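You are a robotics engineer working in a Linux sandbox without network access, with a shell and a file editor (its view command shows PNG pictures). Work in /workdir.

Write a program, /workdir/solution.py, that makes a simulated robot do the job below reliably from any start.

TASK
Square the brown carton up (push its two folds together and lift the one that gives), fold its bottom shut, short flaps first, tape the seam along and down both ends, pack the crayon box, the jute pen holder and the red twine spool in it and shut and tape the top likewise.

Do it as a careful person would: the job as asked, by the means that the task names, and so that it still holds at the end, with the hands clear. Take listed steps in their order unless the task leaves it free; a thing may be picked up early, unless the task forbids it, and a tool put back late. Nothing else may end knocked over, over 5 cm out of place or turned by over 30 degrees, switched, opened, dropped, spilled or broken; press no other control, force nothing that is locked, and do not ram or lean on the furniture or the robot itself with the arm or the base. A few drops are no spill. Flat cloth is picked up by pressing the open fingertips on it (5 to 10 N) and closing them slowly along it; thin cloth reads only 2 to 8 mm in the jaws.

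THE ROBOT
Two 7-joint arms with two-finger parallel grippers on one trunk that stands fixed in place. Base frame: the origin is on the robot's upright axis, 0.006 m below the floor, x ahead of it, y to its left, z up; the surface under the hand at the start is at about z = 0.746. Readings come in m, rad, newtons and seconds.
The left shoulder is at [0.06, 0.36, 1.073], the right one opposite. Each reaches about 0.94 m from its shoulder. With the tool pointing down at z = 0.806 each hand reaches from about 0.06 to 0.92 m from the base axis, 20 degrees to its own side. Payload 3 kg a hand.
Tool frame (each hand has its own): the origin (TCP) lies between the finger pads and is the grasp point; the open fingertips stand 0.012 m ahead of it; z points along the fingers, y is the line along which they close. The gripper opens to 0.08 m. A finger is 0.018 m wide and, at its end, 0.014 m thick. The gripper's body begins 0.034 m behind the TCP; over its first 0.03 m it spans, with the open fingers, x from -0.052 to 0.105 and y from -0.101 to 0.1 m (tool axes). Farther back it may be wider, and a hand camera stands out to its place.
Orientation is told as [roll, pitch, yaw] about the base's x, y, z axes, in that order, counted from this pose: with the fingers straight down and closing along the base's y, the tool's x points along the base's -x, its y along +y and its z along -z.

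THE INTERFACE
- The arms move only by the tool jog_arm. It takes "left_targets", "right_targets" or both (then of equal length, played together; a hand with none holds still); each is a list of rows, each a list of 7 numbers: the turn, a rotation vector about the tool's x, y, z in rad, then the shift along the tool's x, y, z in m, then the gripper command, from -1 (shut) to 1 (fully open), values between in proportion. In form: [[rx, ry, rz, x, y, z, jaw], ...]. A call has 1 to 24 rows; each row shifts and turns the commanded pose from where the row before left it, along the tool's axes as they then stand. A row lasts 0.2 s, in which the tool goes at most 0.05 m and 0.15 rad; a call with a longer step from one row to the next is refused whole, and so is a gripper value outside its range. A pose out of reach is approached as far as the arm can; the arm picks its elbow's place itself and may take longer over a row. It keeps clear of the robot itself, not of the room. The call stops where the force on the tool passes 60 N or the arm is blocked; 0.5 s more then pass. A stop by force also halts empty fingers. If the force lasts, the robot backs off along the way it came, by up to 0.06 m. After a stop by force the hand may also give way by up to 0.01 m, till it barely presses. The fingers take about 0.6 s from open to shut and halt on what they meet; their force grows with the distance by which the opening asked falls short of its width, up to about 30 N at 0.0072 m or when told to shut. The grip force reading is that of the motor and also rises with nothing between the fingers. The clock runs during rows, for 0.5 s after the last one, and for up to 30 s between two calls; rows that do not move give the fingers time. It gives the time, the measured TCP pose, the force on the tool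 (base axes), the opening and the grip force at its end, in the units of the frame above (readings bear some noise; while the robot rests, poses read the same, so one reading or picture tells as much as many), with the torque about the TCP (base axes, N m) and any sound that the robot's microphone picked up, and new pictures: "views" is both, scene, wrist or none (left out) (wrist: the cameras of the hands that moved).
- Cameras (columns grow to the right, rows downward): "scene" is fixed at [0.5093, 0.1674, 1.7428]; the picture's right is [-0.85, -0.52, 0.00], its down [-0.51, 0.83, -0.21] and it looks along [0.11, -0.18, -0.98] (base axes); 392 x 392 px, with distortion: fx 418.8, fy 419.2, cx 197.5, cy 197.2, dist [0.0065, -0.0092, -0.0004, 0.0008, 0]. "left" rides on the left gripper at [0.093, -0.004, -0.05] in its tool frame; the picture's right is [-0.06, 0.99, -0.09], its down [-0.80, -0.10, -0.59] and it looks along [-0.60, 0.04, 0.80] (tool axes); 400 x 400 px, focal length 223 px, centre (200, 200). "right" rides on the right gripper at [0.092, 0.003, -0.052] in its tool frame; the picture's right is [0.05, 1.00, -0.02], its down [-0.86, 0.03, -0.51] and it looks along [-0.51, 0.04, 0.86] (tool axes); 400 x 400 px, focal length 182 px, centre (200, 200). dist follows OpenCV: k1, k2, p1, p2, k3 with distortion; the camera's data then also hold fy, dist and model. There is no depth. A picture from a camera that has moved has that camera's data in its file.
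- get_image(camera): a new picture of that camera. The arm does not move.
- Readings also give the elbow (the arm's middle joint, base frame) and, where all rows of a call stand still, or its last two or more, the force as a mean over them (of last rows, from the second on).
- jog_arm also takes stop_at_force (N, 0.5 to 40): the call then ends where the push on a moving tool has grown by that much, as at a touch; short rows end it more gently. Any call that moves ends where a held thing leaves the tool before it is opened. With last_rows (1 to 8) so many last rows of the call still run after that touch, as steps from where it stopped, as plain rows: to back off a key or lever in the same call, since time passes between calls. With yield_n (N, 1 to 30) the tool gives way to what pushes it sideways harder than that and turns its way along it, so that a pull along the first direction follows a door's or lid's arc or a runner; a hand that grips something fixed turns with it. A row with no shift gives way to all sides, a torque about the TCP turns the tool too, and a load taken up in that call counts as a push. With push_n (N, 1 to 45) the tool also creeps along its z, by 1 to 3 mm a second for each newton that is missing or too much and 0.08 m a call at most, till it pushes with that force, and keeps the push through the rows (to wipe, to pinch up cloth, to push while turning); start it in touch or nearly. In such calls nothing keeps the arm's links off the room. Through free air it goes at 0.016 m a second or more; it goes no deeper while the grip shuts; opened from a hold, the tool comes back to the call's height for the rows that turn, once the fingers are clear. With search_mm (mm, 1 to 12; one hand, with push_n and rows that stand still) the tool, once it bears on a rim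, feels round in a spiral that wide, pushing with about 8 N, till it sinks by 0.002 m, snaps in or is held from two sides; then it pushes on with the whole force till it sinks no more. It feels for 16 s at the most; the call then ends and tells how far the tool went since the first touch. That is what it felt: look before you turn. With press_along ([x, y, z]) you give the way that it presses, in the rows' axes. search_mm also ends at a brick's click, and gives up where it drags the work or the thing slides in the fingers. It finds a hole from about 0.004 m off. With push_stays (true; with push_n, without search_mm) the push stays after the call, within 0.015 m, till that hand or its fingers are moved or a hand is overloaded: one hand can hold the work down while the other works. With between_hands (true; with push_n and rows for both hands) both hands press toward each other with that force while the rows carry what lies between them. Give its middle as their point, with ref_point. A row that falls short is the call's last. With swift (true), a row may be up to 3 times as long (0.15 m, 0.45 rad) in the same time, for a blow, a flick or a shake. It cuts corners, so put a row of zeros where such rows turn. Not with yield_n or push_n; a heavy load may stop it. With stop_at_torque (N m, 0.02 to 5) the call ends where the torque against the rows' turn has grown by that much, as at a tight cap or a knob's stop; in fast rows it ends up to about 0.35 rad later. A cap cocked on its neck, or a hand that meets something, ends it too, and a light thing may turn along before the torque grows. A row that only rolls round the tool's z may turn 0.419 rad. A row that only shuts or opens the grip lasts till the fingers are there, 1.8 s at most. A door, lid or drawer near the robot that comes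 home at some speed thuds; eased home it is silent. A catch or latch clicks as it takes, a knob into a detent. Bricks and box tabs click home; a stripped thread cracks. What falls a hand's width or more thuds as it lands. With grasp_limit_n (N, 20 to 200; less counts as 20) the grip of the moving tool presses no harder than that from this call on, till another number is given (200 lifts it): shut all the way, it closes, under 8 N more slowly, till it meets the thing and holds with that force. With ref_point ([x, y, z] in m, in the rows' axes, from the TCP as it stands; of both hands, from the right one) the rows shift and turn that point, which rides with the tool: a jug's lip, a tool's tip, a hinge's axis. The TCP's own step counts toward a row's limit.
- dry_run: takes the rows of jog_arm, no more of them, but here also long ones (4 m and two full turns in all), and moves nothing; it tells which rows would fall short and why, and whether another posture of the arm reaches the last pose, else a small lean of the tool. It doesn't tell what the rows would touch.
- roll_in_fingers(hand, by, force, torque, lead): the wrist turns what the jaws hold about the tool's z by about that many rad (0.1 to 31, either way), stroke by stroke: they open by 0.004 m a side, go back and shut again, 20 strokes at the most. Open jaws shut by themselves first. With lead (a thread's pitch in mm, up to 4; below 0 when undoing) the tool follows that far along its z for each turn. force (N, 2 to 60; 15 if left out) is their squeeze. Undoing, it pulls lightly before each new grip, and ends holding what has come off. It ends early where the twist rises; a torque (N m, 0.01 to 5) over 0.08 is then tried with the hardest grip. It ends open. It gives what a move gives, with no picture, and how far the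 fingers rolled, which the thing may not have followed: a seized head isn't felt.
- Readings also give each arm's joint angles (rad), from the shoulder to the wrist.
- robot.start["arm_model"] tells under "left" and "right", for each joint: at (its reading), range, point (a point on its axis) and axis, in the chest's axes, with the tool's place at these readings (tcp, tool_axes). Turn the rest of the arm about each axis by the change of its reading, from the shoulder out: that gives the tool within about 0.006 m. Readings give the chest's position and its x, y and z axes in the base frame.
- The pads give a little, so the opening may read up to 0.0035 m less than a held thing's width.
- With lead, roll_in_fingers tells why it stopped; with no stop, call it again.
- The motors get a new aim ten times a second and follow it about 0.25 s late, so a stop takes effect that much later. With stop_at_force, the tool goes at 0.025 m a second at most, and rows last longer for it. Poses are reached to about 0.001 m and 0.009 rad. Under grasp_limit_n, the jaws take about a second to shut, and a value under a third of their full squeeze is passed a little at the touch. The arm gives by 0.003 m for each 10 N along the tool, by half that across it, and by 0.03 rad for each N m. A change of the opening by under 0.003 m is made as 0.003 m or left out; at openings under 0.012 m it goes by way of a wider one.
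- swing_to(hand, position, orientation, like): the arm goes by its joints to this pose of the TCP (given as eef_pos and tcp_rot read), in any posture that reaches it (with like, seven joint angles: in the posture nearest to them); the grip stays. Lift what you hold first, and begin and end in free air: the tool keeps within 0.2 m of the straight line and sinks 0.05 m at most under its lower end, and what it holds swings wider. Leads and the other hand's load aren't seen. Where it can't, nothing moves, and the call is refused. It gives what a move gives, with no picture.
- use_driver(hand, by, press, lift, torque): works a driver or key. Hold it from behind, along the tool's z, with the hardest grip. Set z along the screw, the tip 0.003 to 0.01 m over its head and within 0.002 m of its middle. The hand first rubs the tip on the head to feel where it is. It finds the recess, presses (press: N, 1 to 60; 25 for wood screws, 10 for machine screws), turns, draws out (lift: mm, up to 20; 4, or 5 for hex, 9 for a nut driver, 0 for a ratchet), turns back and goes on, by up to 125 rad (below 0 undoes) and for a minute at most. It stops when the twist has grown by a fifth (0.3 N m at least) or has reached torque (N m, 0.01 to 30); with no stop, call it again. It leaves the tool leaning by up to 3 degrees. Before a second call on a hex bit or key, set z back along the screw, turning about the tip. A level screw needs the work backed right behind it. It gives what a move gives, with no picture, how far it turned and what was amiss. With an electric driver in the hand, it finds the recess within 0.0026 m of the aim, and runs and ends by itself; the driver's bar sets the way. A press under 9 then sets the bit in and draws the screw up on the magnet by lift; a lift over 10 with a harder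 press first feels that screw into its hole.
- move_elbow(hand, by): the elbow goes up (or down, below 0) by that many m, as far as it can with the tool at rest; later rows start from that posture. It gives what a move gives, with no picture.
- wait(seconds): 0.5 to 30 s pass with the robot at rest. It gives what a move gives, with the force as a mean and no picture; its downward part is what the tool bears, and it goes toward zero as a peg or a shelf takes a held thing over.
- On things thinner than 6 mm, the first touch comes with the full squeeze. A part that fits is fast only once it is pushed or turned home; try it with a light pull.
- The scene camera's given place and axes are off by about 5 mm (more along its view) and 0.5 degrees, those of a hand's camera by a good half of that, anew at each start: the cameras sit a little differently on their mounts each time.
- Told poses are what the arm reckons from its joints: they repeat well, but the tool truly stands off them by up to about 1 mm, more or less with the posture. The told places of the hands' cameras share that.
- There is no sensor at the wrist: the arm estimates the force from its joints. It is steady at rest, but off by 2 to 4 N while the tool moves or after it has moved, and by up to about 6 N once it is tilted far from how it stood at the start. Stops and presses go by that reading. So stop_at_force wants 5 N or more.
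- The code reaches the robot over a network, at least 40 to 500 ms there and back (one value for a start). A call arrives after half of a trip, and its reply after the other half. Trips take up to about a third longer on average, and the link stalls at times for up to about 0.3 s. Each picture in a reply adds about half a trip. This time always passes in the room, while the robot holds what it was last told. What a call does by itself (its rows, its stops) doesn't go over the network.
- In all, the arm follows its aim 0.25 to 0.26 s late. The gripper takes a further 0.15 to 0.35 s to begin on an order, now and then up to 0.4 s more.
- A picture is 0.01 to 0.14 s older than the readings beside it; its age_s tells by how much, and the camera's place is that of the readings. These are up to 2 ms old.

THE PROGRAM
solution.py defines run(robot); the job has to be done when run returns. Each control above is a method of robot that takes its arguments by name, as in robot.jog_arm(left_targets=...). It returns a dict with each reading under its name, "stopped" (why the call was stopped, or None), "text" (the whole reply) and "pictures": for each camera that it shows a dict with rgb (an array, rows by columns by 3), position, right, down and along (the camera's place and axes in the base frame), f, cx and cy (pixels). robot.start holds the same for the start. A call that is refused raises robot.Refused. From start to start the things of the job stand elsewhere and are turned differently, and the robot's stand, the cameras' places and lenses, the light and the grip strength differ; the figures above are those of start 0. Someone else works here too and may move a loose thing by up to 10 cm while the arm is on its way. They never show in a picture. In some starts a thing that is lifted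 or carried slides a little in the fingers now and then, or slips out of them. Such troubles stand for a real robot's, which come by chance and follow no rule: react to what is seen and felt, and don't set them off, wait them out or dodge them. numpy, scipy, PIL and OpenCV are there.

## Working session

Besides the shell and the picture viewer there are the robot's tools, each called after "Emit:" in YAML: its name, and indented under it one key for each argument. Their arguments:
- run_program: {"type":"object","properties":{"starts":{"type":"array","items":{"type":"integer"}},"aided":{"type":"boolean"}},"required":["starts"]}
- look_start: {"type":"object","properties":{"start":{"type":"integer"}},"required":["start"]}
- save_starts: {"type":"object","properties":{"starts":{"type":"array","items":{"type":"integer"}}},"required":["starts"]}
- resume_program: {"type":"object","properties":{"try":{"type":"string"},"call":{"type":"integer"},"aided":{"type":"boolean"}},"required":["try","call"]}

Start 0 reads:
t: 0.0
left_eef_pos: [0.481, 0.2116, 1.0404]
left_tcp_rot: [-0.002, 0.001, 0.002]
left_wrist_force: [0.0, 0.0, 0.0]
left_wrist_torque: [0.0, 0.0, 0.0]
left_finger_gap: 0.08
left_grasp_force: 0.1
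left_joint angles: [0.168, -0.271, 0.166, 2.445, 0.058, 0.963, 0.297]
left_elbow: [0.0521, 0.3481, 1.399]
right_eef_pos: [0.4984, -0.1954, 1.0823]
right_tcp_rot: [0.0, 0.0, 0.002]
right_wrist_force: [0.0, 0.0, 0.0]
right_wrist_torque: [0.0, 0.0, 0.0]
right_finger_gap: 0.08
right_grasp_force: 0.1
right_joint angles: [0.213, -0.248, 0.138, 2.313, 0.038, 1.075, 0.326]
right_elbow: [0.059, -0.349, 1.399]
chest position: [0.0001, 0.0001, 1.0731]
chest axes: [[1.0, 0.0001, 0.0], [-0.0001, 1.0, 0.0], [0.0, 0.0, 1.0]]
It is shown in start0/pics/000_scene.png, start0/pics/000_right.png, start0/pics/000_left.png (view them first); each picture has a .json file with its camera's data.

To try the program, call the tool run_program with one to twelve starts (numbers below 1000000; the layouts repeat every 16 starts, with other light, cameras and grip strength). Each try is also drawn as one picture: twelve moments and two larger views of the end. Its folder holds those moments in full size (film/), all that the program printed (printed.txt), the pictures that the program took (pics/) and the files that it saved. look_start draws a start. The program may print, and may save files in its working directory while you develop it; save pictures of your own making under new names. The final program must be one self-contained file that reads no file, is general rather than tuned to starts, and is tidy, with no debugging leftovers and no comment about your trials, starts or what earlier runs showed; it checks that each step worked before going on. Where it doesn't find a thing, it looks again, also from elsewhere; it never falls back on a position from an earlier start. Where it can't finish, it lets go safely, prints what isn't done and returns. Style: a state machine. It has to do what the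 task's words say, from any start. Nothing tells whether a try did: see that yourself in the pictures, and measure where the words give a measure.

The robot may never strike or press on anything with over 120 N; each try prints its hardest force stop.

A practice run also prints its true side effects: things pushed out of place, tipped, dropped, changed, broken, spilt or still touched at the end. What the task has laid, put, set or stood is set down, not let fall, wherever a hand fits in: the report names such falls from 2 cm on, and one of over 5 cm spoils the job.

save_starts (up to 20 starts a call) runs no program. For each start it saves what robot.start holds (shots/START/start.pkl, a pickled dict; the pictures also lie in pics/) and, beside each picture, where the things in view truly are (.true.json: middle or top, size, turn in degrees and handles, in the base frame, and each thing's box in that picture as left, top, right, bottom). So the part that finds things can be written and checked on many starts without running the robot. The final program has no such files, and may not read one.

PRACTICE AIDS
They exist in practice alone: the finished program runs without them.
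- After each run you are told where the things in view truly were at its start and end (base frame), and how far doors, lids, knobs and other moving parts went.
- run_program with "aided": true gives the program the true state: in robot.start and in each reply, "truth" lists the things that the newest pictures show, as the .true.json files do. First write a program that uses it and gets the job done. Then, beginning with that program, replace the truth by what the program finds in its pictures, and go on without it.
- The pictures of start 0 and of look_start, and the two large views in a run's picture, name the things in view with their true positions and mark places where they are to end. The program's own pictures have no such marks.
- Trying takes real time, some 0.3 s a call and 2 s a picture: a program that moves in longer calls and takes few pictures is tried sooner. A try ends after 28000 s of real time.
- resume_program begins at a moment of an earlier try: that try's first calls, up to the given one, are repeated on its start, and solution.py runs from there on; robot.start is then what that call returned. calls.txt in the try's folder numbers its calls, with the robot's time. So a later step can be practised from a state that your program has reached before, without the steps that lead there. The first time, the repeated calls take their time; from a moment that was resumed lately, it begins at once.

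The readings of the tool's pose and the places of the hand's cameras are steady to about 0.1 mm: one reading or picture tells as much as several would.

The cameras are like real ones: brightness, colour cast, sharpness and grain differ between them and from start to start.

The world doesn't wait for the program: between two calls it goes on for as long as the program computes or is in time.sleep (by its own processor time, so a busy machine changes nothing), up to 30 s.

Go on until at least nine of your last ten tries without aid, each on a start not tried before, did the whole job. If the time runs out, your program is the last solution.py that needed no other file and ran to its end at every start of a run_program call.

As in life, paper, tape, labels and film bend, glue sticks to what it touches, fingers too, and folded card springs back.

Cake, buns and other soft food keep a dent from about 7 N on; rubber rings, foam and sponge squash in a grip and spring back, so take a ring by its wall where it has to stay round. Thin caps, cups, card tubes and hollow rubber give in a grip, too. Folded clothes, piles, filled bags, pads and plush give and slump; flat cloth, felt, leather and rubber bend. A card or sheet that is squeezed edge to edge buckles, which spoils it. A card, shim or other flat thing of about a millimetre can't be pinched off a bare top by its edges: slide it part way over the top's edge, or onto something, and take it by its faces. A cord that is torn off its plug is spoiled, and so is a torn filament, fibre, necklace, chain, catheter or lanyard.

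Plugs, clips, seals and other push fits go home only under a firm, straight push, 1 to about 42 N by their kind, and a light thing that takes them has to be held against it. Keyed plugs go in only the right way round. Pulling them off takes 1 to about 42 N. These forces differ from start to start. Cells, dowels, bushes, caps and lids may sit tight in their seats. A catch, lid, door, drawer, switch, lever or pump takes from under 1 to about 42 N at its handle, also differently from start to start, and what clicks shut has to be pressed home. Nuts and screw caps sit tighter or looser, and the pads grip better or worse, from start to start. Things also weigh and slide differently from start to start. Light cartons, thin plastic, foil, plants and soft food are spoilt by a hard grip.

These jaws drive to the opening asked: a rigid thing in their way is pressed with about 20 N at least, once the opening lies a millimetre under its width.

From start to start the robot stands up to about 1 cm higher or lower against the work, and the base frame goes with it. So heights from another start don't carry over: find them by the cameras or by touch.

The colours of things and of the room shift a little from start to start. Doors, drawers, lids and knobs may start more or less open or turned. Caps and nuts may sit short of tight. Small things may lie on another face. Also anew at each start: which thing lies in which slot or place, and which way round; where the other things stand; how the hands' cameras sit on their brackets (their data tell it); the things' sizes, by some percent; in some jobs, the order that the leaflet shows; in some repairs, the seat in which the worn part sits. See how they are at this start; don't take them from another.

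```bash
cd /workdir && ls -laR . | head -50 && cat start0/pics/*.json; nproc; free -g; python3 -c "import cv2, scipy, numpy; print(cv2.__version__, scipy.__version__, numpy.__version__)"; pip list 2>/dev/null
```

```text
.:
total 16
drwxr-xr-x  4 agent agent 4096 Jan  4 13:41 .
drwxr-xr-x 22 root  root  4096 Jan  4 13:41 ..
drwxr-xr-x  2 agent agent 4096 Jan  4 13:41 pics
drwxr-xr-x  3 agent agent 4096 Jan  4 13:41 start0

./pics:
total 8
drwxr-xr-x 2 agent agent 4096 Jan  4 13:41 .
drwxr-xr-x 4 agent agent 4096 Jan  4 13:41 ..

./start0:
total 12
drwxr-xr-x 3 agent agent 4096 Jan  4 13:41 .
drwxr-xr-x 4 agent agent 4096 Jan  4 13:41 ..
drwxr-xr-x 2 agent agent 4096 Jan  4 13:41 pics

./start0/pics:
total 748
drwxr-xr-x 2 agent agent   4096 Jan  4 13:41 .
drwxr-xr-x 3 agent agent   4096 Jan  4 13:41 ..
-rw-r--r-- 1 agent agent    198 Jan  1  1970 000_left.json
-rw-r--r-- 1 agent agent 253191 Jan  1  1970 000_left.png
-rw-r--r-- 1 agent agent    197 Jan  1  1970 000_right.json
-rw-r--r-- 1 agent agent 239779 Jan  1  1970 000_right.png
-rw-r--r-- 1 agent agent    278 Jan  1  1970 000_scene.json
-rw-r--r-- 1 agent agent 246302 Jan  1  1970 000_scene.png
{"position": [0.3886, 0.2081, 1.0908], "right": [0.0586, 0.9942, 0.0907], "down": [0.7989, -0.1011, 0.5929], "along": [0.5986, 0.0377, -0.8002], "f": 222.6, "cx": 200.0, "cy": 200.0, "age_s": 0.045}{"position": [0.4063, -0.1929, 1.1336], "right": [-0.0465, 0.9988, 0.0198], "down": [0.8615, 0.03, 0.5069], "along": [0.5056, 0.0406, -0.8618], "f": 182.1, "cx": 200.0, "cy": 200.0, "age_s": 0.034}{"position": [0.5093, 0.1674, 1.7428], "right": [-0.8514, -0.5246, 0.0], "down": [-0.5124, 0.8315, -0.2146], "along": [0.1126, -0.1827, -0.9767], "f": 418.8, "cx": 197.5, "cy": 197.2, "fy": 419.2, "dist": [0.0065, -0.0092, -0.0004, 0.0008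, 0], "model": "radial", "age_s": 0.068}2
               total        used        free      shared  buff/cache   available
Mem:               3           0           3           0           0           3
Swap:              0           0           0
4.12.0 1.16.1 2.3.5
```

View /workdir/start0/pics/000_scene.png

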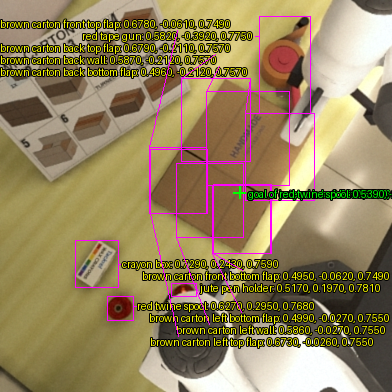

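View /workdir/start0/pics/000_right.png

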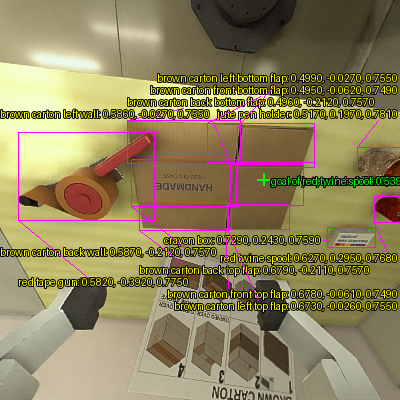

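View /workdir/start0/pics/000_left.png

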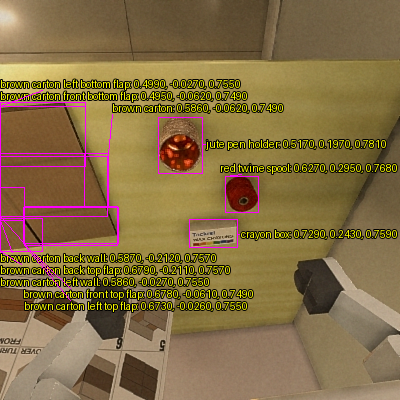

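Emit:
save_starts:
  starts: [0,1,2,3,4,5,6,7,8,9,10,11,12,13,14,15]

```text
shots/0: start.pkl, pics/000_scene.true.json, pics/000_right.true.json, pics/000_left.true.json
shots/1: start.pkl, pics/000_scene.true.json, pics/000_right.true.json, pics/000_left.true.json
shots/2: start.pkl, pics/000_scene.true.json, pics/000_right.true.json, pics/000_left.true.json
shots/3: start.pkl, pics/000_scene.true.json, pics/000_right.true.json, pics/000_left.true.json
shots/4: start.pkl, pics/000_scene.true.json, pics/000_right.true.json, pics/000_left.true.json
shots/5: start.pkl, pics/000_scene.true.json, pics/000_right.true.json, pics/000_left.true.json
shots/6: start.pkl, pics/000_scene.true.json, pics/000_right.true.json, pics/000_left.true.json
shots/7: start.pkl, pics/000_scene.true.json, pics/000_right.true.json, pics/000_left.true.json
shots/8: start.pkl, pics/000_scene.true.json, pics/000_right.true.json, pics/000_left.true.json
shots/9: start.pkl, pics/000_scene.true.json, pics/000_right.true.json, pics/000_left.true.json
shots/10: start.pkl, pics/000_scene.true.json, pics/000_right.true.json, pics/000_left.true.json
shots/11: start.pkl, pics/000_scene.true.json, pics/000_right.true.json, pics/000_left.true.json
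shots/12: start.pkl, pics/000_scene.true.json, pics/000_right.true.json, pics/000_left.true.json
shots/13: start.pkl, pics/000_scene.true.json, pics/000_right.true.json, pics/000_left.true.json
shots/14: start.pkl, pics/000_scene.true.json, pics/000_right.true.json, pics/000_left.true.json
shots/15: start.pkl, pics/000_scene.true.json, pics/000_right.true.json, pics/000_left.true.json
```

```bash
cd /workdir && ls -R shots/0; cat shots/0/pics/000_scene.true.json; echo; python3 -c "
import pickle
d=pickle.load(open('shots/0/start.pkl','rb'))
for k,v in d.items():
    if k=='pictures':
        for c,p in v.items(): print(c,{a:(b if a!='rgb' else b.shape) for a,b in p.items()})
    else: print(k,repr(v))
"
```

```text
shots/0:
pics
start.pkl

shots/0/pics:
000_left.json
000_left.png
000_left.true.json
000_right.json
000_right.png
000_right.true.json
000_scene.json
000_scene.png
000_scene.true.json
{"time_s": 0.0, "things": [{"name": "brown carton", "centre": [0.586, -0.062, 0.749], "size": [0.22, 0.106, 0.004], "yaw": -90.0, "tilt": 0, "foot_top_z": [0.746, 0.751]}, {"name": "crayon box", "centre": [0.729, 0.243, 0.759], "size": [0.096, 0.048, 0.025], "yaw": 90.0, "tilt": 0, "foot_top_z": [0.746, 0.772], "box": [75, 240, 118, 287]}, {"name": "brown carton inside", "top": [0.539, -0.062, 0.826], "size": [0.208, 0.138], "yaw": -90.0}, {"name": "jute pen holder", "centre": [0.517, 0.197, 0.781], "size": [0.058, 0.056, 0.069], "yaw": 66.0, "tilt": 0, "foot_top_z": [0.746, 0.816], "box": [171, 283, 196, 296]}, {"name": "red twine spool", "centre": [0.627, 0.295, 0.768], "size": [0.051, 0.051, 0.044], "yaw": -64.0, "tilt": 0, "foot_top_z": [0.747, 0.79], "box": [107, 296, 133, 320]}, {"name": "brown carton back bottom flap", "centre": [0.496, -0.212, 0.757], "handles": [[0.466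, -0.248, 0.757]], "moves": "turns", "axis": [0.01, -1.0, 0.0], "pivot": [0.534, -0.212, 0.757], "now": 0.2, "shut_open": [90.0, 0.0], "box": [245, 113, 314, 200]}, {"name": "brown carton back wall", "centre": [0.587, -0.212, 0.757], "moves": "turns", "axis": [-1.0, -0.01, 0.0], "pivot": [0.588, -0.322, 0.755], "now": 178.0, "shut_open": [90.0, 0.0], "box": [206, 91, 289, 185]}, {"name": "brown carton front bottom flap", "centre": [0.495, -0.062, 0.749], "handles": [[0.465, -0.027, 0.749]], "moves": "turns", "axis": [-0.01, 1.0, 0.0], "pivot": [0.533, -0.062, 0.749], "now": 0.0, "shut_open": [90.0, 0.0], "box": [213, 184, 271, 253]}, {"name": "brown carton left bottom flap", "centre": [0.499, -0.027, 0.755], "handles": [[0.469, -0.051, 0.756]], "moves": "turns", "axis": [0.01, -1.0, 0.03], "pivot": [0.537, -0.027, 0.755], "now": 0.0, "shut_open": [90.0, 0.0], "box": [212, 185, 270, 253]}, {"name": "brown carton back top flap", "centre": [0.679, -0.211, 0.757], "handles": [[0.708, -0.211, 0.757]], "moves": "turns", "axis": [-0.01, 1.0, 0.0], "pivot": [0.64, -0.211, 0.757], "now": 0.0, "shut_open": [90.0, 0.0], "box": [181, 78, 250, 161]}, {"name": "brown carton left wall", "centre": [0.586, -0.027, 0.755], "moves": "turns", "axis": [-1.0, -0.01, 0.0], "pivot": [0.587, -0.102, 0.756], "now": 2.0, "shut_open": [90.0, 0.0], "box": [176, 163, 243, 237]}, {"name": "red tape gun", "centre": [0.582, -0.392, 0.775], "size": [0.307, 0.125, 0.058], "yaw": -57.0, "tilt": 0, "foot_top_z": [0.746, 0.805], "handles": [[0.517, -0.324, 0.775]], "box": [259, 16, 310, 113]}, {"name": "brown carton front top flap", "centre": [0.678, -0.061, 0.749], "handles": [[0.707, -0.061, 0.749]], "moves": "turns", "axis": [0.01, -1.0, 0.0], "pivot": [0.639, -0.061, 0.749], "now": 0.0, "shut_open": [90.0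, 0.0], "box": [149, 147, 206, 213]}, {"name": "brown carton left top flap", "centre": [0.673, -0.026, 0.755], "handles": [[0.703, -0.026, 0.755]], "moves": "turns", "axis": [-0.01, 1.0, -0.03], "pivot": [0.635, -0.026, 0.755], "now": 0.0, "shut_open": [90.0, 0.0], "box": [150, 149, 207, 213]}]}
stopped None
text 't: 0.0\nleft_eef_pos: [0.481, 0.2116, 1.0404]\nleft_tcp_rot: [-0.002, 0.001, 0.002]\nleft_wrist_force: [0.0, 0.0, 0.0]\nleft_wrist_torque: [0.0, 0.0, 0.0]\nleft_finger_gap: 0.08\nleft_grasp_force: 0.1\nleft_joint angles: [0.168, -0.271, 0.166, 2.445, 0.058, 0.963, 0.297]\nleft_elbow: [0.0521, 0.3481, 1.399]\nright_eef_pos: [0.4984, -0.1954, 1.0823]\nright_tcp_rot: [0.0, 0.0, 0.002]\nright_wrist_force: [0.0, 0.0, 0.0]\nright_wrist_torque: [0.0, 0.0, 0.0]\nright_finger_gap: 0.08\nright_grasp_force: 0.1\nright_joint angles: [0.213, -0.248, 0.138, 2.313, 0.038, 1.075, 0.326]\nright_elbow: [0.059, -0.349, 1.399]\nchest position: [0.0001, 0.0001, 1.0731]\nchest axes: [[1.0, 0.0001, 0.0], [-0.0001, 1.0, 0.0], [0.0, 0.0, 1.0]]'
t 0.0
left_eef_pos [0.481, 0.2116, 1.0404]
left_tcp_rot [-0.002, 0.001, 0.002]
left_wrist_force [0.0, 0.0, 0.0]
left_wrist_torque [0.0, 0.0, 0.0]
left_finger_gap 0.08
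left_grasp_force 0.1
left_joint angles [0.168, -0.271, 0.166, 2.445, 0.058, 0.963, 0.297]
left_elbow [0.0521, 0.3481, 1.399]
right_eef_pos [0.4984, -0.1954, 1.0823]
right_tcp_rot [0.0, 0.0, 0.002]
right_wrist_force [0.0, 0.0, 0.0]
right_wrist_torque [0.0, 0.0, 0.0]
right_finger_gap 0.08
right_grasp_force 0.1
right_joint angles [0.213, -0.248, 0.138, 2.313, 0.038, 1.075, 0.326]
right_elbow [0.059, -0.349, 1.399]
chest position [0.0001, 0.0001, 1.0731]
chest axes [[1.0, 0.0001, 0.0], [-0.0001, 1.0, 0.0], [0.0, 0.0, 1.0]]
scene {'position': array([0.5093, 0.1674, 1.7428]), 'right': array([-0.8514, -0.5246,  0.    ]), 'down': array([-0.5124,  0.8315, -0.2146]), 'along': array([ 0.1126, -0.1827, -0.9767]), 'f': 418.8, 'cx': 197.5, 'cy': 197.2, 'fy': 419.2, 'dist': array([ 0.0065, -0.0092, -0.0004,  0.0008,  0.    ]), 'model': 'radial', 'age_s': 0.068, 'rgb': (392, 392, 3)}
right {'position': array([ 0.4063, -0.1929,  1.1336]), 'right': array([-0.0465,  0.9988,  0.0198]), 'down': array([0.8615, 0.03  , 0.5069]), 'along': array([ 0.5056,  0.0406, -0.8618]), 'f': 182.1, 'cx': 200.0, 'cy': 200.0, 'age_s': 0.034, 'rgb': (400, 400, 3)}
left {'position': array([0.3886, 0.2081, 1.0908]), 'right': array([0.0586, 0.9942, 0.0907]), 'down': array([ 0.7989, -0.1011,  0.5929]), 'along': array([ 0.5986,  0.0377, -0.8002]), 'f': 222.6, 'cx': 200.0, 'cy': 200.0, 'age_s': 0.045, 'rgb': (400, 400, 3)}
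arm_model {'left': {'at': [0.1672, -0.26983, 0.16563, 2.44573, 0.05707, 0.96395, 0.29636], 'range': [[-2.86234, 2.86234], [-1.72788, 1.72788], [-2.86234, 2.86234], [0.10472, 3.03687], [-2.86234, 2.86234], [-0.57596, 3.12414], [-3.64774, 2.07694]], 'point': [[0.06, 0.36, 0.0], [0.06, 0.36, 0.0], [-0.023, 0.374, 0.3046], [0.052, 0.3476, 0.3263], [0.3972, 0.2376, 0.1745], [0.3972, 0.2376, 0.1745], [0.4812, 0.2118, 0.0675]], 'axis': [[0.0, 0.0, -1.0], [0.1664, 0.9861, 0.0], [0.2628, -0.0443, -0.9638], [0.3208, 0.9461, 0.0439], [-0.7851, 0.2397, 0.5712], [0.2901, 0.957, -0.0028], [0.0018, 0.0024, 1.0]], 'slides': [False, False, False, False, False, False, False], 'tcp': [0.4811, 0.2115, -0.0325], 'tool_axes': [[-1.0, -0.0021, 0.0018], [-0.0021, 1.0, -0.0024], [-0.0018, -0.0024, -1.0]]}, 'right': {'at': [0.21293, -0.24853, 0.13806, 2.31274, 0.03857, 1.07495, 0.32673], 'range': [[-2.86234, 2.86234], [-1.72788, 1.72788], [-2.86234, 2.86234], [0.10472, 3.03687], [-2.86234, 2.86234], [-0.57596, 3.12414], [-3.64774, 2.07694]], 'point': [[0.06, -0.36, 0.0], [0.06, -0.36, 0.0], [-0.016, -0.3764, 0.3063], [0.059, -0.3486, 0.3264], [0.4149, -0.2239, 0.2164], [0.4149, -0.2239, 0.2164], [0.4982, -0.1955, 0.1094]], 'axis': [[0.0, 0.0, 1.0], [-0.2114, 0.9774, 0.0], [-0.2405, -0.052, 0.9693], [-0.3397, 0.9399, -0.0339], [0.8328, 0.2839, -0.4753], [-0.3226, 0.9465, 0.0001], [0.0004, 0.0002, -1.0]], 'slides': [False, False, False, False, False, False, False], 'tcp': [0.4982, -0.1955, 0.0094], 'tool_axes': [[-1.0, -0.0017, -0.0004], [-0.0017, 1.0, 0.0002], [0.0004, 0.0002, -1.0]]}}
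```

```bash
cd /workdir && mkdir -p v && cat > mont.py <<'E'
import sys, cv2, numpy as np
def mont(files, out, cols=3, scale=1.0, labels=None):
    ims=[cv2.imread(f) if isinstance(f,str) else f for f in files]
    h=max(i.shape[0] for i in ims); w=max(i.shape[1] for i in ims)
    rows=(len(ims)+cols-1)//cols
    M=np.zeros((rows*h,cols*w,3),np.uint8)
    for k,i in enumerate(ims):
        r,c=divmod(k,cols); M[r*h:r*h+i.shape[0],c*w:c*w+i.shape[1]]=i
    if scale!=1: M=cv2.resize(M,None,fx=scale,fy=scale,interpolation=cv2.INTER_CUBIC if scale>1 else cv2.INTER_AREA)
    if labels:
        for k,l in enumerate(labels):
            r,c=divmod(k,cols); cv2.putText(M,str(l),(int(c*w*scale)+3,int(r*h*scale)+14),0,0.45,(0,255,255),1)
    cv2.imwrite(out,M)
if __name__=='__main__':
    fs=sys.argv[4:]
    mont(fs,sys.argv[1],int(sys.argv[2]),float(sys.argv[3]),['/'.join(f.split('/')[-3:]) for f in fs] if len(fs)>1 else None)
E
python3 mont.py v/a.png 4 1 shots/{0..15}/pics/000_scene.png; python3 mont.py v/b.png 1 3 shots/0/pics/000_scene.png;  python3 mont.py v/c.png 1 3 shots/0/pics/000_right.png
```

```text
(no output)
```

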